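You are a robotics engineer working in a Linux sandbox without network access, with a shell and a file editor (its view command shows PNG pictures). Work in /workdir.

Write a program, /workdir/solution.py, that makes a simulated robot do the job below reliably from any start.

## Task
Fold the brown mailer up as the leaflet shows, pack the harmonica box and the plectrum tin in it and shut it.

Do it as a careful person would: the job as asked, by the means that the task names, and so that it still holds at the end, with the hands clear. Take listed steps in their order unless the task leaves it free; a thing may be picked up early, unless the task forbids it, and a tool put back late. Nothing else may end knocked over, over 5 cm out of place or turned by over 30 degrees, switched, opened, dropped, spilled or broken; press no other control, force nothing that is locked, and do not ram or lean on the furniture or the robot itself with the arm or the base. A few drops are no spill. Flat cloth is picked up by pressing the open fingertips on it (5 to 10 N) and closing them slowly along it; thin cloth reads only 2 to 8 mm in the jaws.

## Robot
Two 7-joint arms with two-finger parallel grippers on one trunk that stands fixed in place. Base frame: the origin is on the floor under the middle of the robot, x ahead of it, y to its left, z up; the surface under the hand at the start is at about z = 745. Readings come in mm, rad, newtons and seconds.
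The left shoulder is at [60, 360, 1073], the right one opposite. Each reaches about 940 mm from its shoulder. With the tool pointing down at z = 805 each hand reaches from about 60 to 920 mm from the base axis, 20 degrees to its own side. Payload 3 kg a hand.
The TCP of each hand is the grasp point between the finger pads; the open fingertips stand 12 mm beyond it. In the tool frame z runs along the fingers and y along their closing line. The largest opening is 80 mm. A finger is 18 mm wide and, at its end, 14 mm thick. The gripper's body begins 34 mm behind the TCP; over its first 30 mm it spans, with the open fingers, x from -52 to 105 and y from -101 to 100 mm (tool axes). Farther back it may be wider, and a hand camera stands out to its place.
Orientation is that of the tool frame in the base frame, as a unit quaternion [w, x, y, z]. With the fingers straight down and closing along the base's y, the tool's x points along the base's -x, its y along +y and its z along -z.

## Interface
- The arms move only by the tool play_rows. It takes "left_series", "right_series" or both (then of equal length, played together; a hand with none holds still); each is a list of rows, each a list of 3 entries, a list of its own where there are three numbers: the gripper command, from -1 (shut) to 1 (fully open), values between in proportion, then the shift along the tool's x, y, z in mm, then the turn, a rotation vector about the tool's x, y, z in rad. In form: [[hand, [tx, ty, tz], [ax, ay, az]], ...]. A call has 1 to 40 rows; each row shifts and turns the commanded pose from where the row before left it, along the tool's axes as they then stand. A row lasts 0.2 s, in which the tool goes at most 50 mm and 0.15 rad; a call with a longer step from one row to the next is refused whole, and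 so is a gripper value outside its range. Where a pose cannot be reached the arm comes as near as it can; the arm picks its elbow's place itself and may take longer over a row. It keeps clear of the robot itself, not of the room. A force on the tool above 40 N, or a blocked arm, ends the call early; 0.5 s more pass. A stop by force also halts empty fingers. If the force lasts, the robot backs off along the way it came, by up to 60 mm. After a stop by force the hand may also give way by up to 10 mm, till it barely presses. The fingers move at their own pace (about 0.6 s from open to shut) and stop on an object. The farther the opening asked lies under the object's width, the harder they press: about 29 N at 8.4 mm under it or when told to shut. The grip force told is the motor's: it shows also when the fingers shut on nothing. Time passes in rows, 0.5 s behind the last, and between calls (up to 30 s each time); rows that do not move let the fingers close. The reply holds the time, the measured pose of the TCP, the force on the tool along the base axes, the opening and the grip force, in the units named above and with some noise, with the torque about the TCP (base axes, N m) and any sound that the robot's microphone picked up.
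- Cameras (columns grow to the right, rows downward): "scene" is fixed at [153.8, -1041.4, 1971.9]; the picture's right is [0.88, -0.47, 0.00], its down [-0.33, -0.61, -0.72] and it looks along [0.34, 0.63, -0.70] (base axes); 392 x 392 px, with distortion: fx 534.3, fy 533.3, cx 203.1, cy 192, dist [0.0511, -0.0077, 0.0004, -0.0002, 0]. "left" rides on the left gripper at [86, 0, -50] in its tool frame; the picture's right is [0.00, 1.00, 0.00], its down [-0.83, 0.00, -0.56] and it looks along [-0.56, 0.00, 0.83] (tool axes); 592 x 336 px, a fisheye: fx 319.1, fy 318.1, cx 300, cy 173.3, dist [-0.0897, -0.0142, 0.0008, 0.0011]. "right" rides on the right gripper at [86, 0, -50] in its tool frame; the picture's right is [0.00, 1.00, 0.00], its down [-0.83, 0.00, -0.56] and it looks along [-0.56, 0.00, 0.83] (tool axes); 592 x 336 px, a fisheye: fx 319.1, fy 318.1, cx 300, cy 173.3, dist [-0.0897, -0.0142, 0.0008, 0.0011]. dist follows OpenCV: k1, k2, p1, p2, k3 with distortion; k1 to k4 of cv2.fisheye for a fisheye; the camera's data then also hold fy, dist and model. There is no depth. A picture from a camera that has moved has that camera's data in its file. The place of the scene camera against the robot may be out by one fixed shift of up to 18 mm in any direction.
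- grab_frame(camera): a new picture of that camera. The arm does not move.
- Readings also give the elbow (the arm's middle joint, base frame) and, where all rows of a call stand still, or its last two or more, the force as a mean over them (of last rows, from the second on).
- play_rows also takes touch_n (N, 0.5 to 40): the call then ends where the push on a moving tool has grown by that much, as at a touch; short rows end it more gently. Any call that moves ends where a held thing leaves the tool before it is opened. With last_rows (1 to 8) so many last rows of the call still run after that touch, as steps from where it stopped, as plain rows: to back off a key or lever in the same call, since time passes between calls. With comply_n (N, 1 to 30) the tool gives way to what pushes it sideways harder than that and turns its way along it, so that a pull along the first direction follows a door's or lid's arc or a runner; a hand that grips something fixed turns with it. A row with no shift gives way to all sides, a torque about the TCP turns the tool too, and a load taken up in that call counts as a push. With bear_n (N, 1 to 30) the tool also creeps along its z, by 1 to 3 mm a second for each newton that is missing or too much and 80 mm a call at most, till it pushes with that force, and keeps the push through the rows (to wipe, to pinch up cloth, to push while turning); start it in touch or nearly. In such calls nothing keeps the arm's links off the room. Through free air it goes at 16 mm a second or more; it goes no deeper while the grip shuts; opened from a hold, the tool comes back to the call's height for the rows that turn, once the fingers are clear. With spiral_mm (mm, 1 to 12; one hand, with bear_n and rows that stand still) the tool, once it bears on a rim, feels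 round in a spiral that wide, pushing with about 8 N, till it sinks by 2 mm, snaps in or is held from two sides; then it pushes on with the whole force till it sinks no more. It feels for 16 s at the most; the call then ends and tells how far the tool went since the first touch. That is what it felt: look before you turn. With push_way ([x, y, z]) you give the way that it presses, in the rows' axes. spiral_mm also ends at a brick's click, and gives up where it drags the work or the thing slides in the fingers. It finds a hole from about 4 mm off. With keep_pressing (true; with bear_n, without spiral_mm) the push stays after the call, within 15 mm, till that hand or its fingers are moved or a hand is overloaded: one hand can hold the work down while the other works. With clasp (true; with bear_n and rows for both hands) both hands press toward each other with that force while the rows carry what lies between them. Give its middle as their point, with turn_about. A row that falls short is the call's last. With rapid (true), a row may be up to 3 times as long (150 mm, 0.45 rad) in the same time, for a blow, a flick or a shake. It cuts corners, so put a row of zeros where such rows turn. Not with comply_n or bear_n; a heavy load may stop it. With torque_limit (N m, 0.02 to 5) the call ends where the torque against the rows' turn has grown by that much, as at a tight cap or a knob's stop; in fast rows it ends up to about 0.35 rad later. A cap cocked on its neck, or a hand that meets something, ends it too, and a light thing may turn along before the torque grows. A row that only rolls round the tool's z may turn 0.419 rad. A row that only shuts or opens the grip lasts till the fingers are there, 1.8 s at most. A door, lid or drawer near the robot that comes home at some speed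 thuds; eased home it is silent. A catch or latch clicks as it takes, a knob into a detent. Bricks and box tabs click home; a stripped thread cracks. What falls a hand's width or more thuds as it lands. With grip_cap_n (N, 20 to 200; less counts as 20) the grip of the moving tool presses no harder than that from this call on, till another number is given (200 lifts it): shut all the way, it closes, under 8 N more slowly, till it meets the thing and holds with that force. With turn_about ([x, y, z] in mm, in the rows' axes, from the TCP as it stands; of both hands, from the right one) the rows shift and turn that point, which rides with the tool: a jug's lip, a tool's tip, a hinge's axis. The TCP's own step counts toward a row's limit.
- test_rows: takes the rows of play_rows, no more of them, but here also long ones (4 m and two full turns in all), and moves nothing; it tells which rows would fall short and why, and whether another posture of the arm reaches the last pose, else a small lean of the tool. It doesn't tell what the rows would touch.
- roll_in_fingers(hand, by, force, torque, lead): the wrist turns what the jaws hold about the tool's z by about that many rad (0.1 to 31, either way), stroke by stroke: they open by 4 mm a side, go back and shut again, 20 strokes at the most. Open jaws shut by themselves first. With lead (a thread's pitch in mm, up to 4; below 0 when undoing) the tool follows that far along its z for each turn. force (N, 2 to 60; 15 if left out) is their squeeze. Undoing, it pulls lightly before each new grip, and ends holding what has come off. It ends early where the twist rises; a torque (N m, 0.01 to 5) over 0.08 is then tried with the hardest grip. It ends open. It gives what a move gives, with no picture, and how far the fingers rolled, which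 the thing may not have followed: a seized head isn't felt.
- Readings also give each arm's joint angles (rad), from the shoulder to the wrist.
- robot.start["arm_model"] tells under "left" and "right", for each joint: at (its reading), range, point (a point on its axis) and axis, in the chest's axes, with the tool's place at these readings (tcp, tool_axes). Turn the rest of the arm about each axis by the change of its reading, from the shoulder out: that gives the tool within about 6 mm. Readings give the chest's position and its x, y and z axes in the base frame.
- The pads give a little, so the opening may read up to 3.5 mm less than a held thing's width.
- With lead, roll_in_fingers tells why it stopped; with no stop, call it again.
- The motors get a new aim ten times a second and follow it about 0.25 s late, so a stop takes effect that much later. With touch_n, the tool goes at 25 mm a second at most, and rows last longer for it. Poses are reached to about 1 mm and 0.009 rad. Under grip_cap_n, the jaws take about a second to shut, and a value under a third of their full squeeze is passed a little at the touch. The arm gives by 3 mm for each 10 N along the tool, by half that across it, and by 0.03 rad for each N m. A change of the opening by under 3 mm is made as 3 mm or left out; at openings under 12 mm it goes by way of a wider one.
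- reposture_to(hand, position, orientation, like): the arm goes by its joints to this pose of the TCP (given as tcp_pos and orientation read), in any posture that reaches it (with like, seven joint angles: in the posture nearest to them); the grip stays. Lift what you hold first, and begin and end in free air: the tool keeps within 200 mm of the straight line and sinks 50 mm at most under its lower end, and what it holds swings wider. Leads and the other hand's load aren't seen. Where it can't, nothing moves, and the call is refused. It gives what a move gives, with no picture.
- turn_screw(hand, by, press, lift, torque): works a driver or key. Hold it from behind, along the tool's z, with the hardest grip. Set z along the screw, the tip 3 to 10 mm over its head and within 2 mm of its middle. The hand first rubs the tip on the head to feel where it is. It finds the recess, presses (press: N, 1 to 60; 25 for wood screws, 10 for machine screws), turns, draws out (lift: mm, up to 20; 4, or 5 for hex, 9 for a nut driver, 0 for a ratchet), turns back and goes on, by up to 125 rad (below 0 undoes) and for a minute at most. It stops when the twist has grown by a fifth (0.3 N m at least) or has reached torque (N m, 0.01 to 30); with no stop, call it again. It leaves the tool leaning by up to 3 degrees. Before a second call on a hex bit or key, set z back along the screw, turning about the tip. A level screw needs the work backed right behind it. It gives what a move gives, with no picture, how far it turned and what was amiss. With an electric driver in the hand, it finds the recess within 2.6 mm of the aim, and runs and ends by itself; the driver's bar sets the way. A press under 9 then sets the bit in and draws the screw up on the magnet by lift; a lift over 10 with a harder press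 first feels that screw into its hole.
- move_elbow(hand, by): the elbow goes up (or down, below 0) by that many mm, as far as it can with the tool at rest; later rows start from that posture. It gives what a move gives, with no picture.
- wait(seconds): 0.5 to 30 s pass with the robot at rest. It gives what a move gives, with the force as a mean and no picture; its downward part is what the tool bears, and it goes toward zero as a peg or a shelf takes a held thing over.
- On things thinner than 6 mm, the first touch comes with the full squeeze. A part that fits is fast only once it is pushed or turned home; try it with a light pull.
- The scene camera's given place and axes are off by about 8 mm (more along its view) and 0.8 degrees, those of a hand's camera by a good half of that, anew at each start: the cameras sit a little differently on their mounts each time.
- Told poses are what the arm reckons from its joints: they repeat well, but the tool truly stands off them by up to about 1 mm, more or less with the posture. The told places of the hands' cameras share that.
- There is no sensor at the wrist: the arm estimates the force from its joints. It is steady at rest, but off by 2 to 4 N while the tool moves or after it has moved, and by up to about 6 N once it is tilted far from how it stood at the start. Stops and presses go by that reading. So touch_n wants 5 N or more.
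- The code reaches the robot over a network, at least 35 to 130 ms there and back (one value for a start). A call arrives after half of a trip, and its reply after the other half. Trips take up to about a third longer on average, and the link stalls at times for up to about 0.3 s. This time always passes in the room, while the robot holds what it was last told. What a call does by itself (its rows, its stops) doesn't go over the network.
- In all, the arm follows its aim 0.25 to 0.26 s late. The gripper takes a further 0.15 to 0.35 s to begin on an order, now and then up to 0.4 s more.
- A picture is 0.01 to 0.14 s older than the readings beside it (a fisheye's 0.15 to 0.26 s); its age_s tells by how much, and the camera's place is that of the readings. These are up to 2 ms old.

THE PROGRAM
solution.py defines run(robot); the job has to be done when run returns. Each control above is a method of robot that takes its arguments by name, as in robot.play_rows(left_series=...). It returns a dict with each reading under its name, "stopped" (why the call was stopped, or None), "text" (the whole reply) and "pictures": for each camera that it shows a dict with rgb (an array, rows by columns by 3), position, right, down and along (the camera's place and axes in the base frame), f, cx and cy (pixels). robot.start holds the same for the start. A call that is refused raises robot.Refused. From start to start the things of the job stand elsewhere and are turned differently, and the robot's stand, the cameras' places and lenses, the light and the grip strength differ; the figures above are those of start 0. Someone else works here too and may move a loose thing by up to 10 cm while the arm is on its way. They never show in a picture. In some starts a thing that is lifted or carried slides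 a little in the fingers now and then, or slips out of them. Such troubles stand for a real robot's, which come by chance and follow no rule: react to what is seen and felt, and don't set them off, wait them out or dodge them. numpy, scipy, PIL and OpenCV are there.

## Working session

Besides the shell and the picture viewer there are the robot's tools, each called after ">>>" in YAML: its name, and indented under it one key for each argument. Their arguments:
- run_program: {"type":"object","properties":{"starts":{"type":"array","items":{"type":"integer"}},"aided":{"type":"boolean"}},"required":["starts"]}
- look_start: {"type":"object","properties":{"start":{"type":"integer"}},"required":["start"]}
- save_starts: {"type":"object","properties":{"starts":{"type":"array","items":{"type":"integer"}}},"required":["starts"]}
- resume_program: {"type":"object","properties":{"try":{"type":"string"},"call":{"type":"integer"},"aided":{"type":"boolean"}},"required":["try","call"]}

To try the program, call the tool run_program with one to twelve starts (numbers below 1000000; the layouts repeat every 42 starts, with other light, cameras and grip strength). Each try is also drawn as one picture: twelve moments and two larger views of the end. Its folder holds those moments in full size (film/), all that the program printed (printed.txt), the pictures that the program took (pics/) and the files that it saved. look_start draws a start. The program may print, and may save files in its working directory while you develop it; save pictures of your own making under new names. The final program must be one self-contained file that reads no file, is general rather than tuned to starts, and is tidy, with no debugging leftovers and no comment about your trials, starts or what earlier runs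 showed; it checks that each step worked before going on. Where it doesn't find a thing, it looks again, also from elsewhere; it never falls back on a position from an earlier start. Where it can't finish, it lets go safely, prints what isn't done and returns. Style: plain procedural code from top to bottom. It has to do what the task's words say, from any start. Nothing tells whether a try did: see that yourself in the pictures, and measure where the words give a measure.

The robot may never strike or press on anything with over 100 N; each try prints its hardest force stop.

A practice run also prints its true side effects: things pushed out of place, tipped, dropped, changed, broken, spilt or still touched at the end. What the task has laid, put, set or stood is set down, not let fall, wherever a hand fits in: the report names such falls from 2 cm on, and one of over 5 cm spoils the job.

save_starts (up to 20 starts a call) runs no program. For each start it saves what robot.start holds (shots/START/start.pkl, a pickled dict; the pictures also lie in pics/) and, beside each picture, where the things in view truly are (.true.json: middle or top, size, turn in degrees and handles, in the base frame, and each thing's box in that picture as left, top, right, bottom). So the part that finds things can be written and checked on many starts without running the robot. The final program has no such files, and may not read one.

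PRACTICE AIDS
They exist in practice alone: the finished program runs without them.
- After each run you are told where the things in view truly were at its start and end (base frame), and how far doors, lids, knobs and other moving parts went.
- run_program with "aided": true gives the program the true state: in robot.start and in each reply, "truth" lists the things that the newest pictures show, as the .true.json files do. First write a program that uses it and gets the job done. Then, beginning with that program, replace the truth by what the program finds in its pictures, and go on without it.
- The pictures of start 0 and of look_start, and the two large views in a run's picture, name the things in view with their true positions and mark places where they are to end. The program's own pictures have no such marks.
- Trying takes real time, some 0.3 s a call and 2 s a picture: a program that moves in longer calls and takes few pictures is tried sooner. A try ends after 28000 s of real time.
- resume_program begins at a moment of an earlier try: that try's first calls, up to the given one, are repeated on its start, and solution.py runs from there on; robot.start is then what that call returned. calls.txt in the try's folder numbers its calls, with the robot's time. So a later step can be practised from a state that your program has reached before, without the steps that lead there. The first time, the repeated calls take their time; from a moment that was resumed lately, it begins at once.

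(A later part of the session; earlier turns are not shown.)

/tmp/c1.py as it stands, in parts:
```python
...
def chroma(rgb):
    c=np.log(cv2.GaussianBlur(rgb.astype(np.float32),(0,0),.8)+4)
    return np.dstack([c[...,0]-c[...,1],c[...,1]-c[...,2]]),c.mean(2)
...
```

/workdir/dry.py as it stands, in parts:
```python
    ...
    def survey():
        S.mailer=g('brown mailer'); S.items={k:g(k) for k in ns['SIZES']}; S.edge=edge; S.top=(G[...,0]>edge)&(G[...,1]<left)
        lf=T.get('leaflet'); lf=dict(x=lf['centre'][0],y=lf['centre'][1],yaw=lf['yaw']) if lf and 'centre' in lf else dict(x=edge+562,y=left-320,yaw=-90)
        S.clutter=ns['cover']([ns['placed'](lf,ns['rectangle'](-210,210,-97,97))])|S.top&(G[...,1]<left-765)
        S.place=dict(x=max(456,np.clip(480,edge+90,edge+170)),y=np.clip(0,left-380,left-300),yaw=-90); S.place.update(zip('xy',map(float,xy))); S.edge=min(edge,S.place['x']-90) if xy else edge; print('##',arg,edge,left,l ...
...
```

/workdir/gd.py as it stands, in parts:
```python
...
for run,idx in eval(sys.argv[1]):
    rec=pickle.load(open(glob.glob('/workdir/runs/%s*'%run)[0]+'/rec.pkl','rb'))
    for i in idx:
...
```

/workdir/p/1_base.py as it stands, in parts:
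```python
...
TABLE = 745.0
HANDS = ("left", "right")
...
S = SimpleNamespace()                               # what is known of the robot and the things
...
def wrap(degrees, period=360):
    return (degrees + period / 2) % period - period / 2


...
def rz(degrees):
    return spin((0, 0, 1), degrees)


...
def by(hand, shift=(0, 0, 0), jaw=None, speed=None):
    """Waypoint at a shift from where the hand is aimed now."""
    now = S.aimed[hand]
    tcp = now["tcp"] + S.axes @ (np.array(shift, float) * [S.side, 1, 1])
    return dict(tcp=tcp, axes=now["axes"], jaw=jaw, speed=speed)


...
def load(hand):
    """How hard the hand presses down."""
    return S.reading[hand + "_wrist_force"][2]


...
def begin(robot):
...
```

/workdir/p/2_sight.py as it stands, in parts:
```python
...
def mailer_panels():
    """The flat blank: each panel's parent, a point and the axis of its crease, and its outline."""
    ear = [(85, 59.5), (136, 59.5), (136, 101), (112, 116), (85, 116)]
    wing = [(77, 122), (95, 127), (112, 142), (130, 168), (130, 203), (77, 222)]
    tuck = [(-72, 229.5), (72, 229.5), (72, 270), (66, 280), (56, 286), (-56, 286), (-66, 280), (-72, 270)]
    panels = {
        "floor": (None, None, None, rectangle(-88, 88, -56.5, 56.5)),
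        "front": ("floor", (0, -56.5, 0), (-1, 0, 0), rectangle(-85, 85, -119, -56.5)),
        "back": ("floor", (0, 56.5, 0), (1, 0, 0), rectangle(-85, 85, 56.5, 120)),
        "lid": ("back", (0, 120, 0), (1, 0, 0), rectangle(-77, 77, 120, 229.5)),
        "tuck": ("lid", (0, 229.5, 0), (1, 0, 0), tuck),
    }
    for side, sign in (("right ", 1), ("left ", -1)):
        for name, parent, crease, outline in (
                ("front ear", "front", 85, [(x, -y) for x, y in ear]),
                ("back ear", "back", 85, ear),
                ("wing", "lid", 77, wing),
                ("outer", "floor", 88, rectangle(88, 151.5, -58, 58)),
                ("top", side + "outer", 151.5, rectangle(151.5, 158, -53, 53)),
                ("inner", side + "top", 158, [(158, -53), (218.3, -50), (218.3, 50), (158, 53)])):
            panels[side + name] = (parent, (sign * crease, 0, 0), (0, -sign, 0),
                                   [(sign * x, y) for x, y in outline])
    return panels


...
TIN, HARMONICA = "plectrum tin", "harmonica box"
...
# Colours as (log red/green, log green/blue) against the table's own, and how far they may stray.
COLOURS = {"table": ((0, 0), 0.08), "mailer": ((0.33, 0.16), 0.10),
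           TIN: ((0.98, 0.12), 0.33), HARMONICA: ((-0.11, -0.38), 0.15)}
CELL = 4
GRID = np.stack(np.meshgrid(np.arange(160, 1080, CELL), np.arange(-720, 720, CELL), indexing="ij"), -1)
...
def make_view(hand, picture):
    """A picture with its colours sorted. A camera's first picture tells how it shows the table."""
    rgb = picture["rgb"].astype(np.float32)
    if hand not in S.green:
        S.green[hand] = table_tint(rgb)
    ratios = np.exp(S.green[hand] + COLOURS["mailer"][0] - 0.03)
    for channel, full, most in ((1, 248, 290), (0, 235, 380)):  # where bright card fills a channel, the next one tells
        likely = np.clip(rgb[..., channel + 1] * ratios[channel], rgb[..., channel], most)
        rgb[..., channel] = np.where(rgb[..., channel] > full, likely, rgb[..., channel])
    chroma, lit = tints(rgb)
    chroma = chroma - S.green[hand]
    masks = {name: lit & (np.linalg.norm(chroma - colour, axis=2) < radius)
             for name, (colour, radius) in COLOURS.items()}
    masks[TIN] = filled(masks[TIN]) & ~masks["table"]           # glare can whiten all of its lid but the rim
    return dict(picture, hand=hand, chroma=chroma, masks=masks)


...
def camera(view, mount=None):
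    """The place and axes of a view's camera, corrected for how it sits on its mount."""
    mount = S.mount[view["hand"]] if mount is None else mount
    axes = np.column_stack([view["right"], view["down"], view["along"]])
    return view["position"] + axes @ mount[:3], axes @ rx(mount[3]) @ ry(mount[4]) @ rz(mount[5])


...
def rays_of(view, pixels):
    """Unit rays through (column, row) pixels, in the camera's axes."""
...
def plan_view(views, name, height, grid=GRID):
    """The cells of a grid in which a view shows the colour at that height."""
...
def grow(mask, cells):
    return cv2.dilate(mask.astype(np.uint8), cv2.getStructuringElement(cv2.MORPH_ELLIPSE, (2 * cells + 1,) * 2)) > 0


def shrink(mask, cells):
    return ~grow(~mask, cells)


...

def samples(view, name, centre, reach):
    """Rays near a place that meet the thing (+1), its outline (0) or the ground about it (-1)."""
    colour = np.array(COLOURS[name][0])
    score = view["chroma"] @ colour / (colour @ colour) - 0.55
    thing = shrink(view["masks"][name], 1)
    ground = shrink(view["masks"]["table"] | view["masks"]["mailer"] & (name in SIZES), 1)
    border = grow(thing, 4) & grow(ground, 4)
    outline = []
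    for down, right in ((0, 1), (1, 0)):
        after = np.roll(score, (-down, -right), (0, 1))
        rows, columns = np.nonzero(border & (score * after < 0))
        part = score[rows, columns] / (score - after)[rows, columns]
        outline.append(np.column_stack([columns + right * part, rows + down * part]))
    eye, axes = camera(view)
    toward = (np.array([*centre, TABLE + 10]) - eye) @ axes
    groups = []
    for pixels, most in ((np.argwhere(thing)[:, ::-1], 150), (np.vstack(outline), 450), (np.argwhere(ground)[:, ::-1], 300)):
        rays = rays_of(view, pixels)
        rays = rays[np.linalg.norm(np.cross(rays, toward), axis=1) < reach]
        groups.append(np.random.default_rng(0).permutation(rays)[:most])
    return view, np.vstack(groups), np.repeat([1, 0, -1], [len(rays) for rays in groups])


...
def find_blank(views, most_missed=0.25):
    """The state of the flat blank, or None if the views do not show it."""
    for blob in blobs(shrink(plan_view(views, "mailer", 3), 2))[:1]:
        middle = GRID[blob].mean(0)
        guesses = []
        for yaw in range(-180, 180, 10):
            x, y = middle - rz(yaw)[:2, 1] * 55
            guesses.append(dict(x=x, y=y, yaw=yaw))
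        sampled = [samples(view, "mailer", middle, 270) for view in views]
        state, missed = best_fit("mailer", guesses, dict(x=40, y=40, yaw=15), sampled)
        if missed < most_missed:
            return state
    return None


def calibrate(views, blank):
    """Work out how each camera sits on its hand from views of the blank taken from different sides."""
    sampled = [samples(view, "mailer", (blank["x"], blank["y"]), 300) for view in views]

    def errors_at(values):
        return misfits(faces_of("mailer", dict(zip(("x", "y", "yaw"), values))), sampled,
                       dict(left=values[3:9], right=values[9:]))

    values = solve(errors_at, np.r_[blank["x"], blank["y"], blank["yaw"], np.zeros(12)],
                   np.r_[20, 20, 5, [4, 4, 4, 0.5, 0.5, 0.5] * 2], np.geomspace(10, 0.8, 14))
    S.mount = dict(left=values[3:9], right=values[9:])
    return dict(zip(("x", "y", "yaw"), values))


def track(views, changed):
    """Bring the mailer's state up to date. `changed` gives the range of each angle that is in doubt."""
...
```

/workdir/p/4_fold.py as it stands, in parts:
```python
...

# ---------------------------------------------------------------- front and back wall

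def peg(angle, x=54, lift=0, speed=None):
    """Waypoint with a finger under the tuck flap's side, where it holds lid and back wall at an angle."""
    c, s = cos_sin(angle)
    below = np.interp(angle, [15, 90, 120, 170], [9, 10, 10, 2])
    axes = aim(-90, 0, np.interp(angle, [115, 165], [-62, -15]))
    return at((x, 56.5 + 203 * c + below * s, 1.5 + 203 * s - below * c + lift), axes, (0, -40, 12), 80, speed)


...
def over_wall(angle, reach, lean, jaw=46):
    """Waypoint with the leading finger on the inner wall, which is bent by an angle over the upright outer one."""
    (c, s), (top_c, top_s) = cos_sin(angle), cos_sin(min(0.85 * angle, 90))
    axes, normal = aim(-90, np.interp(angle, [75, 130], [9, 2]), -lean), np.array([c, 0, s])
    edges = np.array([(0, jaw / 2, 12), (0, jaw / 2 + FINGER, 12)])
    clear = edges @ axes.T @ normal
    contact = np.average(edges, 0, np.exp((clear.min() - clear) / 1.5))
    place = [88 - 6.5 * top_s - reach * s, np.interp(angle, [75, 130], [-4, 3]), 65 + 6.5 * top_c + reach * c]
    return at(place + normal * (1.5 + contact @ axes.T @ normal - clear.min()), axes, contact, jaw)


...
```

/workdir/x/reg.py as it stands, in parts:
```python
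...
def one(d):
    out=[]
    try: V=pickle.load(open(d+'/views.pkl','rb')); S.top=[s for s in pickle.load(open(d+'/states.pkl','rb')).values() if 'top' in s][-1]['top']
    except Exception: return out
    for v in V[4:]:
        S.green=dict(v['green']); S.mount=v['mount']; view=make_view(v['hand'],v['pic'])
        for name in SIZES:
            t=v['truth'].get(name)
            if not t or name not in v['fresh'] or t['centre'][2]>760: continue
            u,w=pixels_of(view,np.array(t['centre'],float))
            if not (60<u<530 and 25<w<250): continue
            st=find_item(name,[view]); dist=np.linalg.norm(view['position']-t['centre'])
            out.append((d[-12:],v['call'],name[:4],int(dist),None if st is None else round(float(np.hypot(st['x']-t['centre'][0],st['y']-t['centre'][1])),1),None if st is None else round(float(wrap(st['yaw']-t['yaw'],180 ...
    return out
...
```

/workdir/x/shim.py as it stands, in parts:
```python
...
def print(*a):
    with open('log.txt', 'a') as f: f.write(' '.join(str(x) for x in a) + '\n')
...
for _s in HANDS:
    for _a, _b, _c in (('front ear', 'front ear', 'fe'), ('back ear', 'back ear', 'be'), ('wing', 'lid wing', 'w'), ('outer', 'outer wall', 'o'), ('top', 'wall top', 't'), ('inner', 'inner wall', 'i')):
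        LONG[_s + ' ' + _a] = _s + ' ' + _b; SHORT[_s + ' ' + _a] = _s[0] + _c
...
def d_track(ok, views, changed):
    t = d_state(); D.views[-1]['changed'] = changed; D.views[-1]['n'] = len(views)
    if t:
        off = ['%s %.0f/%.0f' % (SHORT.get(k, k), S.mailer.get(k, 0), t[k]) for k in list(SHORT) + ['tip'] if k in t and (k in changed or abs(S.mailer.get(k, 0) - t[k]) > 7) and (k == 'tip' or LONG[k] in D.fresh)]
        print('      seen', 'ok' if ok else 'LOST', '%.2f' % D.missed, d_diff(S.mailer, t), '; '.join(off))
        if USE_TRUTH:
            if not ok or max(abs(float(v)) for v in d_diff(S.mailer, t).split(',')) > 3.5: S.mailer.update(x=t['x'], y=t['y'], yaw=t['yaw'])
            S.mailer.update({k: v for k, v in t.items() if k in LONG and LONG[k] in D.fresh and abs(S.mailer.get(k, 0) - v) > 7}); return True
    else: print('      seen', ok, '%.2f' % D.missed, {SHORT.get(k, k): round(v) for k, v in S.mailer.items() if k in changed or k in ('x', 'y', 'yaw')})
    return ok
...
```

View /tmp/cs.png

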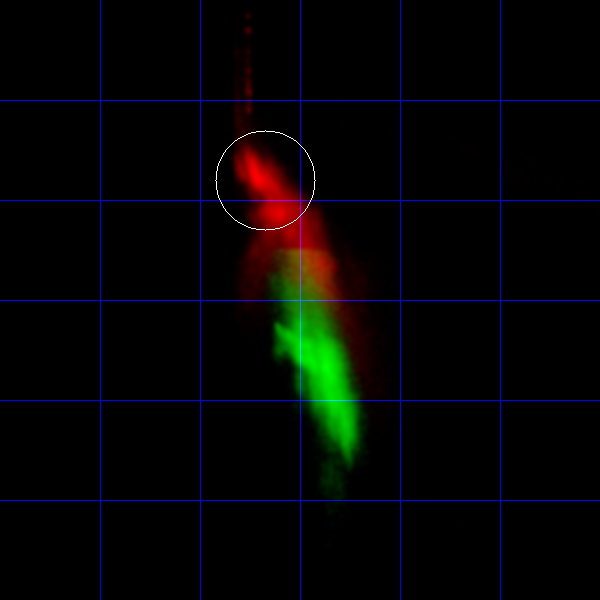

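```bash
cd /workdir && cp -r p p_063 && sed -n 1,140p p/3_layout.py; grep -h "seen\|blank\|item" runs/063_start453/log.txt | head -40
```

```text
# ---------------------------------------------------------------- the table and what lies on it

# Where the hands and the blank pass low over the table during the work (X, X, Y, Y).
WORK_ZONES = ((-335, 335, -150, 130), (-375, 375, -45, 45), (-150, 150, 0, 295), (0, 235, 0, 260))
OVERHANG = 78               # the floor's middle lies this far from the table's edge when the front wall overhangs
NEAREST = 460               # nearer to the robot, the arms are too cramped to fold
SHOULDER = (60, 360)
REACH = 790                 # from the shoulder, with the fingers down
EDGE_BLUR = 3               # by this much the table's colour ends short of its edge
CORNER = (137.5, 58)        # the corner between an ear and a side wall


def cover(polygons):
    """The cells of the grid under convex polygons, given by points in the base frame."""
    mask = np.zeros(GRID.shape[:2], np.uint8)
    for points in polygons:
        cells = (np.reshape(points, (-1, np.shape(points)[-1]))[:, :2] - GRID[0, 0]) / CELL
        cv2.fillConvexPoly(mask, cv2.convexHull(np.round(cells[:, ::-1]).astype(np.int32)), 1)
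    return mask > 0


def placed(state, points):
    """Points of a thing's own frame in the base frame."""
    return np.array(points, float) @ rz(state["yaw"])[:2, :2].T + [state["x"], state["y"]]


def zones(state):
    return cover(placed(state, rectangle(*zone)) for zone in WORK_ZONES)


def footprint(name):
    return cover(faces_of(name, S.mailer if name == "mailer" else S.items[name]))


def shoot_both(place, axes):
    point = at(place, axes, jaw=80)
    move(point, mirrored(point), rest=2)
    for hand in HANDS:
        settle(hand)
    return [shoot(hand) for hand in HANDS]


def update_items(views):
    for name in SIZES:
        state = find_item(name, views)
        if state:
            S.items[name] = state


def survey():
    """Find the blank and the items, map the table, and choose the place to work at."""
    views = []
    for x, y in ((500, 0), (560, 130), (560, -130)):
        set_frame(x, y, -90)
        views += shoot_both((170, -70, 370), aim(-100, -6)) + shoot_both((230, 60, 300), aim(5))
        blank = find_blank(views, 0.55)
        if blank:
            S.mailer = calibrate(views, blank)
            green = plan_view(views, "table", 0)
            S.top = cover([GRID[green & blobs(shrink(green | footprint("mailer"), 1))[0]]])
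            update_items(views)
            if len(S.items) == len(SIZES):
                break
    else:
        raise RuntimeError("the mailer, the tin or the harmonica box is not to be seen")
    strip = np.stack(np.meshgrid(np.arange(200, 600), np.arange(-250, 251, 10), indexing="ij"), -1)
    on_table = plan_view(views[2:4], "table", 0, strip)
    S.edge = np.percentile(strip[on_table.argmax(0), 0, 0][on_table.any(0)], 30) - EDGE_BLUR
    loose = grow(footprint("mailer"), 3) | grow(footprint(TIN) | footprint(HARMONICA), 9)
    S.clutter = grow(shrink(shrink(S.top, 2) & ~green & ~loose, 1), 1)

    def drawback(place):
        off_table = cover([placed(place, rectangle(-300, 300, 0, 130))]) & ~S.top
        return ((grow(zones(place), 2) & S.clutter).sum() + off_table.sum() / 5
                + abs(place["y"]) / 20 + abs(place["x"] - 480) / 20)

    S.place = min((dict(x=max(S.edge + depth, NEAREST), y=y, yaw=-90)
                   for depth in range(90, 171, 10) for y in range(-100, 101, 10)), key=drawback)


def look_at_blank():
    """Look at the flat blank and the items with both hands."""
    for x, y, height in ((S.mailer["x"], S.mailer["y"], 300), (520, 0, 380)):
        set_frame(np.clip(x, 440, 600), np.clip(y, -120, 120), -90)
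        point = at((190, -30, height), aim(-30))
        reposture(worker(), point, ELBOW_UP)
        reposture(holder(), mirrored(point), ELBOW_UP)
        views = shoot_both((190, -30, height), aim(-30))
        update_items(views)
        blank = find_blank(views)
        if blank:
            S.mailer = blank
            return
    raise RuntimeError("the flat mailer is not to be seen")


# ---------------------------------------------------------------- picking up and setting down

def side_of(state):
    return 1 if state["y"] < S.place["y"] else -1


def in_reach(state, side):
    return np.hypot(state["x"] - SHOULDER[0], state["y"] + side * SHOULDER[1]) < REACH


def cramped(name):
    """Whether the item lies too far away for an upright hand, or too near a big thing."""
    item = S.items[name]
    body = cover([placed(item, rectangle(-29, 29, -101, 101))])
    return not in_reach(item, side_of(item)) or (body & grow(shrink(S.clutter, 10), 10)).any()


def over_item(state, height, lean=0, **options):
    """Waypoint above an item with the jaws across it. A leaning hand takes it by its near end."""
    azimuth = wrap((state["yaw"] - S.yaw) * S.side + 80, 180) - 80
    x, y = local(state["x"], state["y"]) + 1.5 * lean * np.array(cos_sin(azimuth))
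    return at((x, y, height), aim(azimuth, lean), **options)


def has_item(name):
    return 15 < opening(worker()) < SIZES[name][1] + 8


def seek(name):
    """Look for an item from high above with the worker, at one place after another."""
    for x, y in ((260, 40), (200, 180), (150, -60)):
        move(at((x, y, 330), aim(-50), jaw=80), rest=2)
        state = find_item(name, [shoot(worker())])
        if state:
            return state
    raise RuntimeError("the %s is not to be seen" % name)


def pick(name, height, lean=0):
    """Take an item with the worker's fingertips at a height, after a last look from right above it."""
    hand = worker()
    for _ in range(6):
        was = S.items[name]
        move(over_item(was, 130, lean, jaw=80), rest=2)
      blank [ 496.   -7. -116.] -0.3,-3.6,-0.1
      blank [533.  -3. -90.] 0.3,-0.5,0.3
      blank [459.   0. -90.] -0.0,-0.2,-0.0
      seen ok 0.05 0.7,-0.8,-0.4 tip -1/0
      seen ok 0.01 1.3,-1.4,-0.7 F 63/62; tip 0/0
      seen ok 0.01 0.8,-1.3,0.3 B 63/64
      seen ok 0.01 1.4,-0.8,0.2 B 52/52; rbe 85/88
      seen ok 0.01 1.0,-0.3,-0.4 F 58/56; rfe 85/78
      seen ok 0.06 0.3,-1.0,-0.3 B 52/52; rfe 85/78
      seen ok 0.07 0.2,0.4,-0.6 F 53/54; lfe 85/79; rfe 86/78
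      seen ok 0.02 1.8,-0.3,-0.2 B 91/91; rfe 86/78
      seen ok 0.06 0.3,-0.6,-0.4 
      seen ok 0.10 0.1,-0.5,-0.9 
      seen ok 0.13 1.8,-1.2,-0.4 
      seen ok 0.06 1.8,-1.5,-0.4 
      seen ok 0.13 1.5,-0.5,-0.5 
      seen ok 0.11 0.5,-0.9,0.4 
      seen ok 0.15 1.7,0.3,0.2 L -1/-0
      seen ok 0.05 1.1,-0.4,-0.4 L -50/-54
      seen ok 0.10 1.4,-0.1,0.3 
      item plec 0.6,-1.6,0.4 true [672.0, -296.0, 754.0] 0
      item plec 1.2,-0.7,0.3 true [482.0, 1.0, 757.0] 0
      item plec 1.3,-1.9,-0.3 true [511.0, 1.0, 757.0] 0
      seen ok 0.11 1.4,-0.1,-0.3 
      item harm 0.6,-0.2,0.3 true [673.0, 273.0, 756.0] 0
      item harm -2.1,0.3,0.2 true [464.0, 0.0, 759.0] 0
      seen ok 0.13 1.4,-0.8,-0.5 
      seen ok 0.07 1.8,-0.0,-0.3 L 91/90; T 84/90
```

```bash
cd /workdir && python3 - <<'EOF'
import pickle,numpy as np,cv2
V=pickle.load(open('runs/063_start453/views.pkl','rb'))
cv2.imwrite('/tmp/a.png',np.vstack([np.hstack([V[0]['pic']['rgb'],V[1]['pic']['rgb']]),np.hstack([V[2]['pic']['rgb'],V[3]['pic']['rgb']])])[...,::-1]); print([v['hand'] for v in V[:4]],V[3]['green'])
EOF
```

```text
['left', 'right', 'left', 'right'] {'left': array([-0.10388088,  0.12842083], dtype=float32), 'right': array([-0.36027956, -0.00617313], dtype=float32)}
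```

View /tmp/a.png

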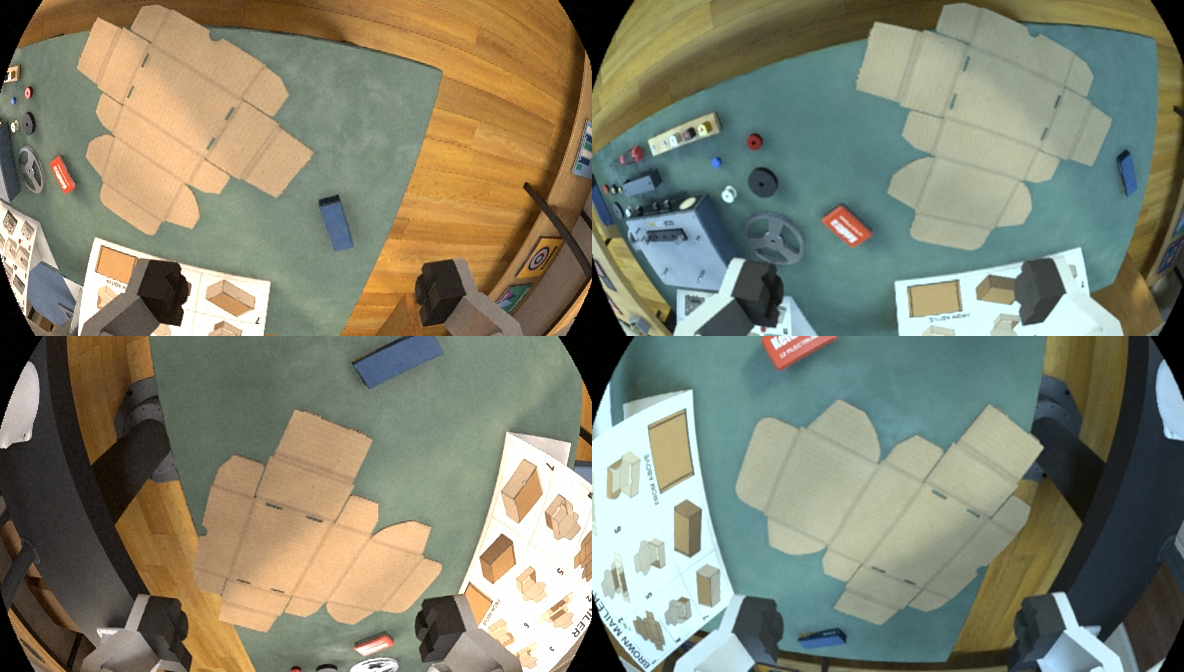

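```bash
cd /workdir && cat > /tmp/tr.py <<'EOF'
"""tr.py DIR runs...: replay all tracks offline with code in DIR"""
import sys,pickle,glob,os
os.environ['OMP_NUM_THREADS']=os.environ['OPENBLAS_NUM_THREADS']='1'
import numpy as np,cv2
from multiprocessing import Pool
src=''.join(open(f).read() for f in sorted(glob.glob('/workdir/%s/[0-9]_*.py'%sys.argv[1]))); exec(src)
cv2.setNumThreads(1); np.set_printoptions(precision=1,suppress=True)
LONG = {'front': 'front wall', 'back': 'back wall', 'lid': 'lid', 'tuck': 'tuck flap'}
for _s in HANDS:
    for _a, _b in (('front ear', 'front ear'), ('back ear', 'back ear'), ('wing', 'lid wing'), ('outer', 'outer wall'), ('top', 'wall top'), ('inner', 'inner wall')): LONG[_s + ' ' + _a] = _s + ' ' + _b
_fit=fit; M=[0]
def fit(*a):
    o=_fit(*a); M[0]=o[1]; return o
def one(d):
    V=pickle.load(open(d+'/views.pkl','rb')); st=pickle.load(open(d+'/states.pkl','rb')); out=[]
    if 1 not in st: return out
    S.robot=None
    class R: start=dict(left_tcp_pos=[0,0,0],right_tcp_pos=[0,0,0],left_orientation=[1,0,0,0],right_orientation=[1,0,0,0])
    begin(R)
    for v in V[:2]: make_view(v['hand'],v['pic'])
    S.top=st[1]['top']; S.edge=st[1]['edge']
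    for i,v in enumerate(V):
        if 'changed' not in v: continue
        S.mount=v['mount']; S.mailer=dict(v['belief'])
        views=[make_view(w['hand'],w['pic']) for w in V[i-v['n']+1:i+1]]
        ok=track(views,v['changed']); T=v['truth']; fresh=set().union(*[w['fresh'] for w in V[i-v['n']+1:i+1]]); t=T['brown mailer']; s=S.mailer
        e=np.r_[rz(t['yaw'])[:2,:2].T@[s['x']-t['centre'][0],s['y']-t['centre'][1]],wrap(s['yaw']-t['yaw'])] if 'brown mailer' in fresh and t['tilt']<3 else np.full(3,np.nan)
        ang={k:(s.get(k,0),T[LONG[k]]['now']) for k in v['changed'] if k in LONG and LONG[k] in fresh}
        out.append(dict(run=d[-12:],i=i,ok=ok,missed=M[0],e=e,ang=ang,n=v['n']))
    return out
D=sorted(sum([glob.glob('/workdir/runs/%s*'%a) for a in sys.argv[2:]],[]))
with Pool(4) as p: R=sum(p.map(one,D,1),[])
pickle.dump(R,open('/tmp/tr_%s.pkl'%sys.argv[1],'wb'))
E=np.array([r['e'] for r in R if r['ok']]); m=np.array([r['missed'] for r in R])
print(len(R),'lost',sum(not r['ok'] for r in R),'missed pct',np.round(np.percentile(m,[50,90,97])*100),'bias',np.nanmean(E,0).round(2).tolist(),'rms',np.sqrt(np.nanmean(E**2,0)).round(2).tolist())
A={}
for r in R:
    for k,(a,b) in r['ang'].items():
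        if r['ok']: A.setdefault(k.replace('left ','').replace('right ',''),[]).append(a-b)
print({k:'%.1f+-%.1f'%(np.mean(v),np.std(v)) for k,v in A.items()})
for r in R:
    if not r['ok'] or np.abs(r['e']).max()>2.5 or r['missed']>0.22 or any(abs(a-b)>13 for a,b in r['ang'].values()): print(r['run'],r['i'],r['n'],r['ok'],'%.2f'%r['missed'],r['e'],{k:'%.0f/%.0f'%v for k,v in r['ang'].items()})
EOF
time python3 /tmp/tr.py p_063 062 063
```

```text
413 lost 3 missed pct [ 5. 11. 15.] bias [0.36, -0.72, -0.04] rms [1.1, 1.26, 0.48]
{'front': '0.1+-1.5', 'back': '-0.2+-0.9', 'back ear': '-3.7+-4.3', 'front ear': '5.5+-6.4', 'lid': '0.2+-3.2', 'tuck': '6.0+-14.1'}
062_start432 21 1 True 0.09 [ 0.7 -2.6  0.5] {}
062_start433 17 1 True 0.01 [ 3.  -0.7  0.2] {'front': '62/62'}
062_start444 25 1 True 0.03 [ 2.5 -1.5  0.3] {}
062_start444 35 1 True 0.09 [ 1.8 -0.8  0.3] {'lid': '41/41', 'tuck': '74/48'}
062_start444 36 1 True 0.14 [ 1.4 -0.4  0.2] {'lid': '44/44', 'tuck': '83/47'}
062_start444 37 1 True 0.11 [ 1.7 -0.4  0.4] {'lid': '46/46', 'tuck': '90/47'}
062_start445 11 1 True 0.01 [ 0.6 -2.5 -0.4] {'back': '64/65'}
062_start445 12 1 True 0.02 [ 1.5 -2.6  0.2] {'right back ear': '86/90', 'back': '52/52'}
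062_start445 20 1 True 0.03 [-0.6 -2.7 -0.4] {}
062_start461 15 1 True 0.12 [-1.9 -3.6  0.8] {'left back ear': '86/88', 'back': '52/52'}
062_start461 16 1 True 0.09 [-2.8 -3.1  0.4] {'left front ear': '85/79', 'front': '52/53'}
062_start461 29 1 True 0.05 [ 0.5 -3.3 -0.2] {'lid': '-52/-56'}
062_start461 31 1 True 0.12 [ 0.5 -3.3 -1.3] {'lid': '30/41', 'tuck': '79/51'}
062_start461 32 1 True 0.15 [-0.2 -7.2 -4.8] {'lid': '29/44', 'tuck': '88/50'}
063_start442 18 1 False 0.37 [ 0.7 -0.2  0.1] {}
063_start442 19 2 False 0.46 [ 0.7 -0.2  0.1] {}
063_start442 20 3 False 0.35 [ 0.7 -0.2  0.1] {}
063_start444 16 1 True 0.03 [2.6 0.1 0.5] {'right back ear': '85/88', 'back': '51/52'}
063_start444 17 1 True 0.01 [ 2.2 -0.3 -0.1] {'right front ear': '40/77', 'front': '58/56'}
063_start445 10 1 True 0.03 [ 2.2 -3.5 -0.5] {'front': '63/62'}
063_start445 11 1 True 0.02 [ 1.1 -2.9 -0.5] {'back': '66/67'}
063_start445 12 1 True 0.02 [ 1.5 -3.  -0.6] {'right back ear': '85/87', 'back': '55/56'}
063_start445 13 1 True 0.01 [ 1.1 -2.7 -0.1] {'right front ear': '85/79', 'front': '56/55'}
063_start445 20 1 True 0.06 [ 2.  -2.7 -0.9] {}
063_start445 21 1 True 0.02 [ 2.3 -2.6 -0.8] {}
063_start450 28 1 True 0.25 [ 0.3 -0.5 -0.1] {}
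063_start452 25 1 True 0.05 [ 1.2 -2.9 -0.5] {}
063_start461 15 1 True 0.07 [-2.1 -3.   0.8] {'left back ear': '60/87', 'back': '52/51'}
063_start461 16 1 True 0.06 [-2.4 -3.2  0.6] {'left front ear': '85/79', 'front': '51/53'}
063_start461 22 1 True 0.05 [ 1.6 -3.5 -0.3] {}
063_start461 24 2 True 0.07 [-0.2 -2.7  0.6] {}
063_start461 35 2 True 0.07 [-0.8 -2.7  0.2] {}
063_start461 39 2 True 0.07 [-0.6 -2.6  0.2] {}
real	1m54.896s
user	3m18.602s
sys	0m7.054s
```

```bash
cd /workdir && python3 - <<'EOF'
import re
s=open('p/2_sight.py').read()
s=s.replace('''COLOURS = {"table": ((0, 0), 0.08), "mailer": ((0.33, 0.16), 0.10),
           TIN: ((0.98, 0.12), 0.33), HARMONICA: ((-0.11, -0.38), 0.15)}
''','''# Folded, the card has deeper colours in its own shade; they are too like the floor's to search for the blank by.
COLOURS = {"table": ([(0, 0)], 0.08), "blank": ([(0.33, 0.16), (0.37, 0.21)], 0.10),
           "mailer": ([(0.33, 0.16), (0.38, 0.25), (0.42, 0.34)], 0.10),
           TIN: ([(0.98, 0.12)], 0.33), HARMONICA: ([(-0.11, -0.38)], 0.15)}
''')
s=s.replace('''COLOURS["mailer"][0] - 0.03)''','''COLOURS["blank"][0][0] - 0.03)''')
s=s.replace('''    masks = {name: lit & (np.linalg.norm(chroma - colour, axis=2) < radius)
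             for name, (colour, radius) in COLOURS.items()}
''','''    rows, columns = np.indices(lit.shape)
    lit &= (rows < picture["cy"] + 75) | (abs(abs(columns - picture["cx"]) - 145) > 65)        # not the open fingers
    masks = {name: lit & (np.linalg.norm(chroma[:, :, None] - colours, axis=3).min(2) < radius)
             for name, (colours, radius) in COLOURS.items()}
''')
s=s.replace('''    colour = np.array(COLOURS[name][0])
''','''    colour = np.array(COLOURS[name][0][0])
''')
s=s.replace('''    border = grow(thing, 4) & grow(ground, 4)
''','''    if name == "mailer":
        thing = on_table(view, thing)
    border = grow(thing, 4) & grow(ground, 4)
''')
s=s.replace('''def samples(view''','''def on_table(view, mask):
    """The parts of a mask that border on the table, as far as the table lies behind them."""
    eye, axes = camera(view)
    rays = rays_of(view, np.argwhere(mask)[:, ::-1]) @ axes.T
    places = eye[:2] + rays[:, :2] * (eye[2] - TABLE) / np.maximum(-rays[:, 2:], 0.01)
    cells = np.clip((places - GRID[0, 0]) / CELL, 0, np.array(S.top.shape) - 1).astype(int)
    mask[mask] = shrink(S.top, 3)[tuple(cells.T)]
    labels = cv2.connectedComponents(grow(mask, 2).astype(np.uint8))[1]
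    return mask & np.isin(labels, labels[grow(view["masks"]["table"], 2)])


def samples(view''')
s=s.replace('plan_view(views, "mailer", 3)','plan_view(views, "blank", 3)').replace('samples(view, "mailer", middle','samples(view, "blank", middle').replace('samples(view, "mailer", (blank','samples(view, "blank", (blank')
open('p/2_sight.py','w').write(s)
EOF
grep -n '"mailer"' p/*.py | cut -c1-170; time python3 /tmp/tr.py p 062 063
```

```text
p/2_sight.py:77:           "mailer": ([(0.33, 0.16), (0.38, 0.25), (0.42, 0.34)], 0.10),
p/2_sight.py:198:    ground = shrink(view["masks"]["table"] | view["masks"]["mailer"] & (name in SIZES), 1)
p/2_sight.py:199:    if name == "mailer":
p/2_sight.py:288:        state, missed = best_fit("mailer", guesses, dict(x=40, y=40, yaw=15), sampled)
p/2_sight.py:299:        return misfits(faces_of("mailer", dict(zip(("x", "y", "yaw"), values))), sampled,
p/2_sight.py:311:    sampled = [samples(view, "mailer", (S.mailer["x"], S.mailer["y"]), 330) for view in views]
p/2_sight.py:317:                state = min(options, key=lambda option: badness(misfits(faces_of("mailer", option), sampled), 6)
p/2_sight.py:319:            state, missed = fit("mailer", state, spread, sampled, coarse)
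p/2_sight.py:327:        moved, _ = best_fit("mailer", guesses, dict(x=30, y=30, yaw=15), sampled)
p/3_layout.py:32:    return cover(faces_of(name, S.mailer if name == "mailer" else S.items[name]))
p/3_layout.py:60:            S.top = cover([GRID[green & blobs(shrink(green | footprint("mailer"), 1))[0]]])
p/3_layout.py:69:    loose = grow(footprint("mailer"), 3) | grow(footprint(TIN) | footprint(HARMONICA), 9)
p/3_layout.py:184:    taken = avoid | ~grow(S.top, 2) | footprint("mailer") | grow(footprint(TIN if name == HARMONICA else HARMONICA), 8)
p/3_layout.py:218:                  *(polygon for state in states for polygon in faces_of("mailer", state)[::2])])
413 lost 0 missed pct [0. 1. 2.] bias [0.29, -0.78, 0.01] rms [1.12, 1.23, 0.44]
{'front': '-0.2+-1.6', 'back': '-0.4+-1.0', 'back ear': '-2.8+-1.0', 'front ear': '6.8+-0.8', 'lid': '1.0+-2.8', 'tuck': '6.8+-17.0'}
062_start432 21 1 True 0.00 [ 0.6 -2.7  0.9] {}
062_start444 35 1 True 0.00 [ 1.8 -1.1  0.3] {'lid': '41/41', 'tuck': '90/48'}
062_start444 36 1 True 0.02 [ 1.4 -0.4  0.2] {'lid': '44/44', 'tuck': '90/47'}
062_start444 37 1 True 0.06 [ 1.7 -0.3  0.4] {'lid': '46/46', 'tuck': '90/47'}
062_start445 11 1 True 0.00 [ 0.8 -2.7 -0.6] {'back': '63/65'}
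062_start445 20 1 True 0.00 [-0.6 -2.7 -0.4] {}
062_start461 15 1 True 0.03 [-3.1 -2.6  1.1] {'left back ear': '86/88', 'back': '54/52'}
062_start461 16 1 True 0.02 [-2.9 -2.6  0.6] {'left front ear': '86/79', 'front': '51/53'}
062_start461 29 1 True 0.00 [ 0.5 -3.3 -0.2] {'lid': '-52/-56'}
062_start461 31 1 True 0.02 [ 1.1 -0.9  0.3] {'lid': '41/41', 'tuck': '90/51'}
062_start461 32 1 True 0.05 [ 1.2 -3.1 -0.5] {'lid': '46/44', 'tuck': '90/50'}
063_start444 16 1 True 0.00 [2.6 0.4 0.3] {'right back ear': '85/88', 'back': '52/52'}
063_start445 10 1 True 0.01 [ 1.8 -3.4 -0.5] {'front': '62/62'}
063_start445 11 1 True 0.00 [ 1.4 -2.9 -0.5] {'back': '66/67'}
063_start445 12 1 True 0.00 [ 1.6 -2.8 -0.7] {'right back ear': '86/87', 'back': '56/56'}
063_start445 16 1 True 0.00 [ 1.1 -2.7 -0.3] {'back': '91/91'}
063_start445 20 1 True 0.00 [ 2.  -2.7 -0.8] {}
063_start445 21 1 True 0.00 [ 2.3 -2.7 -0.7] {}
063_start450 31 1 True 0.00 [-3.4 -1.3  0.1] {'lid': '-50/-54'}
063_start452 25 1 True 0.00 [ 1.2 -2.9 -0.5] {}
063_start454 15 1 True 0.01 [ 2.8 -1.1 -0.1] {'front': '61/61'}
063_start461 16 1 True 0.02 [-2.6 -2.9  0.7] {'left front ear': '86/79', 'front': '51/53'}
063_start461 22 1 True 0.01 [ 1.8 -3.5 -0.2] {}
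063_start461 24 2 True 0.00 [-0.  -2.8  0.5] {}
063_start461 35 2 True 0.00 [-0.7 -2.7  0.2] {}
063_start461 39 2 True 0.00 [-0.4 -2.6  0.2] {}
063_start461 40 1 True 0.00 [ 1.5 -2.6  0.1] {'lid': '84/91', 'tuck': '89/89'}
real	2m25.268s
user	4m28.920s
sys	0m6.895s
```

```bash
cd /workdir && python3 - <<'EOF'
import pickle
R=pickle.load(open('/tmp/tr_p.pkl','rb')); R0=pickle.load(open('/tmp/tr_p_063.pkl','rb'))
print([('%.0f/%.0f/%.0f'%(r['ang']['lid'][0],q['ang']['lid'][0],r['ang']['lid'][1])) for r,q in zip(R,R0) if 'tuck' in r['ang'] and 'lid' in r['ang']])
EOF
for s in 423 453 454; do echo == $s; grep -n -B2 -A2 "passed its limit" runs/063_start$s/log.txt | cut -c1-230; done; for d in runs/063_*; do echo $d; grep -h '!!' $d/log.txt | grep -v "heard: click\|passed its limit" | cut -c1-200 | head -5; done
```

```text
['88/90/89', '90/90/90', '90/90/90', '90/90/90', '90/90/90', '90/90/89', '41/41/41', '44/44/44', '46/46/46', '90/90/90', '21/21/20', '41/30/41', '46/29/44', '90/90/90', '90/90/90', '90/90/89', '89/89/90', '79/84/90', '90/90/90', '85/84/90', '95/91/90', '84/83/90', '86/86/90', '92/91/90', '90/89/90', '84/90/91']
== 423
15-32 59s park- harm M1,1,0 y25 t0
16-      blank [448.  73. -65.] -1.3,-0.2,0.2
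17:   !! call 41 ['stopped in row 7 (left hand): the force on the tool passed its limit at 40 N ']
18:   !! call 43 ['stopped in row 5 (left hand): the force on the tool passed its limit at 40 N ']
19:   !! call 45 ['stopped in row 5 (left hand): the force on the tool passed its limit at 40 N ']
20:Trouble while laying out: a move was cut short: stopped in row 5 (left hand): the force on the tool passed its limit at 40 N (the readings are from after the stop); the commanded pose is now the measured one
21-      blank [444.  62. -89.] -1.0,-0.5,0.4
22-      push to [358. 100. -90.] (1, 1)
== 453
4-6 6s survey M9,-1,0 y-26 t0
5-#### step 1 fold_end_walls from call 6
6:   !! call 9 ['stopped in row 7 (right hand): the force on the tool passed its limit at 40 N ']
7-      push to [532.  -3. -90.] (-1, 1)
8-      blank [533.  -3. -90.] 0.3,-0.5,0.3
== 454
11-      push to [ 495.    0. -120.] (1, 1)
12-      blank [ 495.   -1. -120.] -0.1,0.3,-0.5
13:   !! call 34 ['stopped in row 9 (right hand): the force on the tool passed its limit at 40 N ']
14-      push to [495.   0. -90.] (-1, 1)
15-      blank [495.  -1. -90.] 0.2,0.1,0.1
runs/063_start423
   !! call 14 ['stopped in row 4 (right hand): the force on the tool changed by as much as was asked; the commanded pose now l']
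   !! call 152 ['right hand : row 3 (row 3:  meet the other arm; short by 1.0 mm and 0.052 rad)']
   !! call 153 ['right hand : row 1 (row 1:  meet the other arm; short by 1.0 mm and 0.122 rad)']
runs/063_start442
runs/063_start444
   !! call 14 ['stopped in row 4 (right hand): the force on the tool changed by as much as was asked; the commanded pose now l']
   !! call 30 ['stopped in row 4 (left hand): the force on the tool changed by as much as was asked; the commanded pose now li']
runs/063_start445
runs/063_start447
   !! call 232 ['stopped in row 6 (right hand): the force on the tool changed by as much as was asked; the commanded pose now l']
runs/063_start449
   !! call 234 ['stopped in row 7 (right hand): the held thing left the tool; the commanded pose is now the measured one']
   !! call 285 ['stopped in row 14 (left hand): the held thing left the tool; the commanded pose is now the measured one']
runs/063_start450
   !! call 30 ['stopped in row 4 (right hand): the force on the tool changed by as much as was asked; the commanded pose now l']
runs/063_start451
   !! call 234 ['stopped in row 9 (right hand): the held thing left the tool; the commanded pose is now the measured one']
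runs/063_start452
   !! call 13 ['stopped in row 4 (right hand): the held thing left the tool; the commanded pose is now the measured one']
   !! call 249 ['stopped in row 6 (right hand): the held thing left the tool; the commanded pose is now the measured one']
runs/063_start453
runs/063_start454
runs/063_start461
```

```bash
cd /workdir && sed -n 140,340p p/3_layout.py
```

```text
        move(over_item(was, 130, lean, jaw=80), rest=2)
        settle(hand)
        state = S.items[name] = find_item(name, [shoot(hand)]) or seek(name)
        if np.hypot(state["x"] - was["x"], state["y"] - was["y"]) > 20:
            continue
        move([over_item(state, 90, lean), over_item(state, 36, lean)], rest=1)
        if move(over_item(state, height, lean), speed=25, touch_n=8, may_stop=True):
            move(by(hand, jaw=0), rest=6, may_stop=True)
            if has_item(name):
                S.carried = name
                return
        move(by(hand, jaw=80), rest=3)
        move(by(hand, (0, 0, 90)))
    raise RuntimeError("the %s cannot be picked up" % name)


def carry(path, speed=150):
    """Move the carried item. Returns whether it is still in the hand."""
    arrived = move(path, speed=speed, rest=1, may_stop=True)
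    if not arrived:
        move(by(worker()), rest=4, may_stop=True)
    if has_item(S.carried):
        return arrived or move(path[-1], speed=speed, rest=1)
    S.carried = None
    move(by(worker(), (0, 0, 60), jaw=80))
    return False


def release(gap):
    move(by(worker(), jaw=min(80, opening(worker()) + gap)), rest=4)
    S.carried = None


def put_down():
    """Set down whatever is carried, right where the hand is."""
    if S.carried:
        move(by(worker(), (0, 0, TABLE + 19 - measured(worker())["tcp"][2])), speed=25, touch_n=6, may_stop=True)
        release(6)


def parking_spot(name, avoid, side):
    """The free spot on one side of the work place that lies nearest to the item, or None."""
    length, width, _ = SIZES[name]
    item = S.items[name]
    taken = avoid | ~grow(S.top, 2) | footprint("mailer") | grow(footprint(TIN if name == HARMONICA else HARMONICA), 8)
    own = np.ones((int(width + 24) // CELL | 1, int(length + 24) // CELL | 1), np.uint8)
    hand = np.ones((170 // CELL | 1, 80 // CELL | 1), np.uint8)
    free = (cv2.dilate(taken.astype(np.uint8), own) | cv2.dilate(S.clutter.astype(np.uint8), own)
            | cv2.dilate(S.clutter.astype(np.uint8), hand)) == 0
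    ahead, aside = np.moveaxis(GRID - [S.place["x"], S.place["y"]], -1, 0)
    free &= (ahead < 300) & (-side * aside > 200) & (-side * aside < 340)
    distance = np.linalg.norm(GRID - [item["x"], item["y"]], axis=2) + ahead
    return dict(zip("xy", GRID[free][distance[free].argmin()]), yaw=-90) if free.any() else None


def park(name, spot):
    """Carry an item low over the table to a spot and set it down there."""
    lean = 15 if cramped(name) else 0
    pick(name, 9, lean)
    if carry([by(worker(), (0, -2 * lean, 36)), over_item(spot, 45, lean), over_item(spot, 22, lean)]):
        move(over_item(spot, 8, lean), speed=20, touch_n=6, may_stop=True)
        release(25)
        S.items[name] = spot
        move(by(worker(), (0, 0, 100)))


# ---------------------------------------------------------------- laying the blank straight

def between(start, end, part):
    return dict(x=start["x"] + part * (end["x"] - start["x"]), y=start["y"] + part * (end["y"] - start["y"]),
                yaw=start["yaw"] + part * wrap(end["yaw"] - start["yaw"]))


def swept(start, end):
    """The cells that the blank and the pushing fingers pass over."""
    states = [between(start, end, part) for part in np.linspace(0, 1, 9)]
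    fingers = rectangle(-175, 175, -85, 85)
    return cover([*(placed(state, fingers) for state in states),
                  *(polygon for state in states for polygon in faces_of("mailer", state)[::2])])


def stroke_toward(start, goal):
    """As much of the way to the goal as two fingers in corners of the blank can push it at once.

    Returns the end state and, for the right and the left wall, whether the finger stands behind it
    (+1) or before it (-1).
    """
    turn = np.clip(wrap(goal["yaw"] - start["yaw"]), -50, 50)
    in_line = (24 - np.sign(turn) * start["yaw"]) % 180     # after this turn the arms would cross
    if in_line > 10:
        turn = np.clip(turn, -in_line - 6, in_line + 6)
    axes = rz(start["yaw"] + turn / 2)[:2, :2]
    shift = axes.T @ [goal["x"] - start["x"], goal["y"] - start["y"]]
    swing = 150 * np.radians(abs(turn))
    if abs(turn) > 15 or abs(shift[1]) < swing and abs(shift[0]) < 1.3 * abs(turn):
        shift *= min(1, 1.3 * abs(turn) / (np.linalg.norm(shift) + 1e-9))
        corners = (-1, 1) if turn > 0 else (1, -1)
    elif shift[1] > abs(shift[0]):
        shift, corners = np.array([np.clip(shift[0], -shift[1] / 2, shift[1] / 2), max(shift[1], swing)]), (-1, -1)
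    else:
        shift, corners = np.array([shift[0], min(shift[1], -swing)]), (1, 1)
    x, y = axes @ shift
    return dict(x=start["x"] + x, y=start["y"] + y, yaw=start["yaw"] + turn), corners


def plan_strokes(state):
    """The strokes that take the blank to the table's edge, with its front wall toward the robot."""
    goal = dict(S.place, x=S.edge + OVERHANG)
    turning = dict(S.place, x=S.edge + 165, y=np.clip(S.place["y"], -60, 60))
    strokes = []
    while len(strokes) < 8:
        turn = abs(wrap(goal["yaw"] - state["yaw"]))
        if turn < 2.5 and abs(state["x"] - goal["x"]) < 4 and abs(state["y"] - goal["y"]) < 15:
            break
        end, corners = stroke_toward(state, turning if turn > 15 else goal)
        far = np.hypot(state["x"] - turning["x"], state["y"] - turning["y"]) > 25
        if turn > 15 and far and (grow(swept(state, end), 2) & S.clutter).any():
            end, corners = stroke_toward(state, dict(turning, yaw=state["yaw"]))
        strokes.append((state, end, corners))
        state = end
    return strokes


def push_blank(start, end, corners):
    """Set a shut hand on the table in each of two corners of the blank and push it along."""
    middle = between(start, end, 0.5)
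    walls = sorted((1, -1), key=lambda wall: placed(middle, (wall * 150, corners[wall < 0] * 67))[1])
    axes = aim(180 - 90 * round(middle["yaw"] / 90))
    aside, along = CORNER + abs(axes @ (8.8, FINGER, 0))[:2]

    def fingers(state, gap, heights, speed=None):
        set_frame(state["x"], state["y"], state["yaw"])
        return [at((wall * (aside + max(gap - 1, 0)), corners[wall < 0] * (along + gap), height),
                   axes, jaw=0, speed=speed) for wall, height in zip(walls, heights)]

    def apart(state):
        """Raised hands, on their own sides of the table and not too near the shoulders."""
        right, left = fingers(state, 8, (70, 70))
        spread = np.array([0, max(0, 300 - left["tcp"][1] + right["tcp"][1]) / 2, 0])
        return [dict(point, tcp=np.maximum(point["tcp"] + shift, [390, -np.inf, 0]))
                for point, shift in ((right, -spread), (left, spread))]

    def go(*pairs, **options):
        move([pair[0] for pair in pairs], [pair[1] for pair in pairs], **options)

    go(apart(start), fingers(start, 8, (35, 35)), fingers(start, 8, (7, 7), 80), rest=1)
    go(fingers(start, 8, (-1.5, -1.5), 6), rest=1, may_stop=True)
    felt = [measured(hand)["tcp"][2] - FINGERTIPS[2] - TABLE for hand in (worker(), holder())]
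    heights = [height + 0.7 if height > -0.8 else 1.5 for height in felt]      # beyond the table's edge, nothing is felt
    if max(heights) < 2.5:
        parts = np.linspace(0, 1, 2 + int(abs(end["yaw"] - start["yaw"]) / 6))
        go(fingers(start, 8, heights, 20), fingers(start, 1, heights, 30),
           *[fingers(between(start, end, part), 0, heights, 70) for part in parts],
           fingers(end, 0.1, heights, 0.5), fingers(end, 7, (3, 3), 40))
        start = end
    go(fingers(start, 8, (40, 40)), apart(start))


def clear_the_way(strokes):
    """Set an item aside that lies where the work needs room. Returns whether there was one."""
    needed = zones(S.place if strokes else dict(S.place, y=S.mailer["y"]))
    passed = [swept(start, end) for start, end, _ in strokes]
    ever, next_up = np.any([needed, *passed], 0), [*passed, needed][0]
    for name in SIZES:
        own = side_of(S.items[name])
        sides = (own, -own) if in_reach(S.items[name], -own) else (own,)
        for avoid, side in ((avoid, side) for avoid in (ever, next_up) for side in sides):
            in_the_way = (footprint(name) & avoid).any() or avoid is ever and cramped(name)
            spot = parking_spot(name, avoid, side) if in_the_way else None
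            if spot:
                S.side = side
                move(hold=at((-430, -60, 300), aim(-150)))
                park(name, spot)
                stand_by(worker())
                return True
    return False


def lay_out():
    """Clear the items out of the way and push the blank to the table's edge."""
    for attempt in range(16):
        strokes = plan_strokes(S.mailer)
        try:
            if attempt < 10 and clear_the_way(strokes):
                S.side = 1
            elif strokes:
                push_blank(*strokes[0])
            else:
                set_frame(S.mailer["x"], S.mailer["y"], S.mailer["yaw"])
                return
        except RuntimeError as trouble:
            print("Trouble while laying out: %s" % trouble)
            put_down()
            S.side = 1
            for hand in HANDS:
                move_hand(hand, by(hand, (0, 0, max(0, TABLE + 120 - S.aimed[hand]["tcp"][2]))), speed=80, may_stop=True)
        look_at_blank()
    raise RuntimeError("the blank cannot be laid straight")
```

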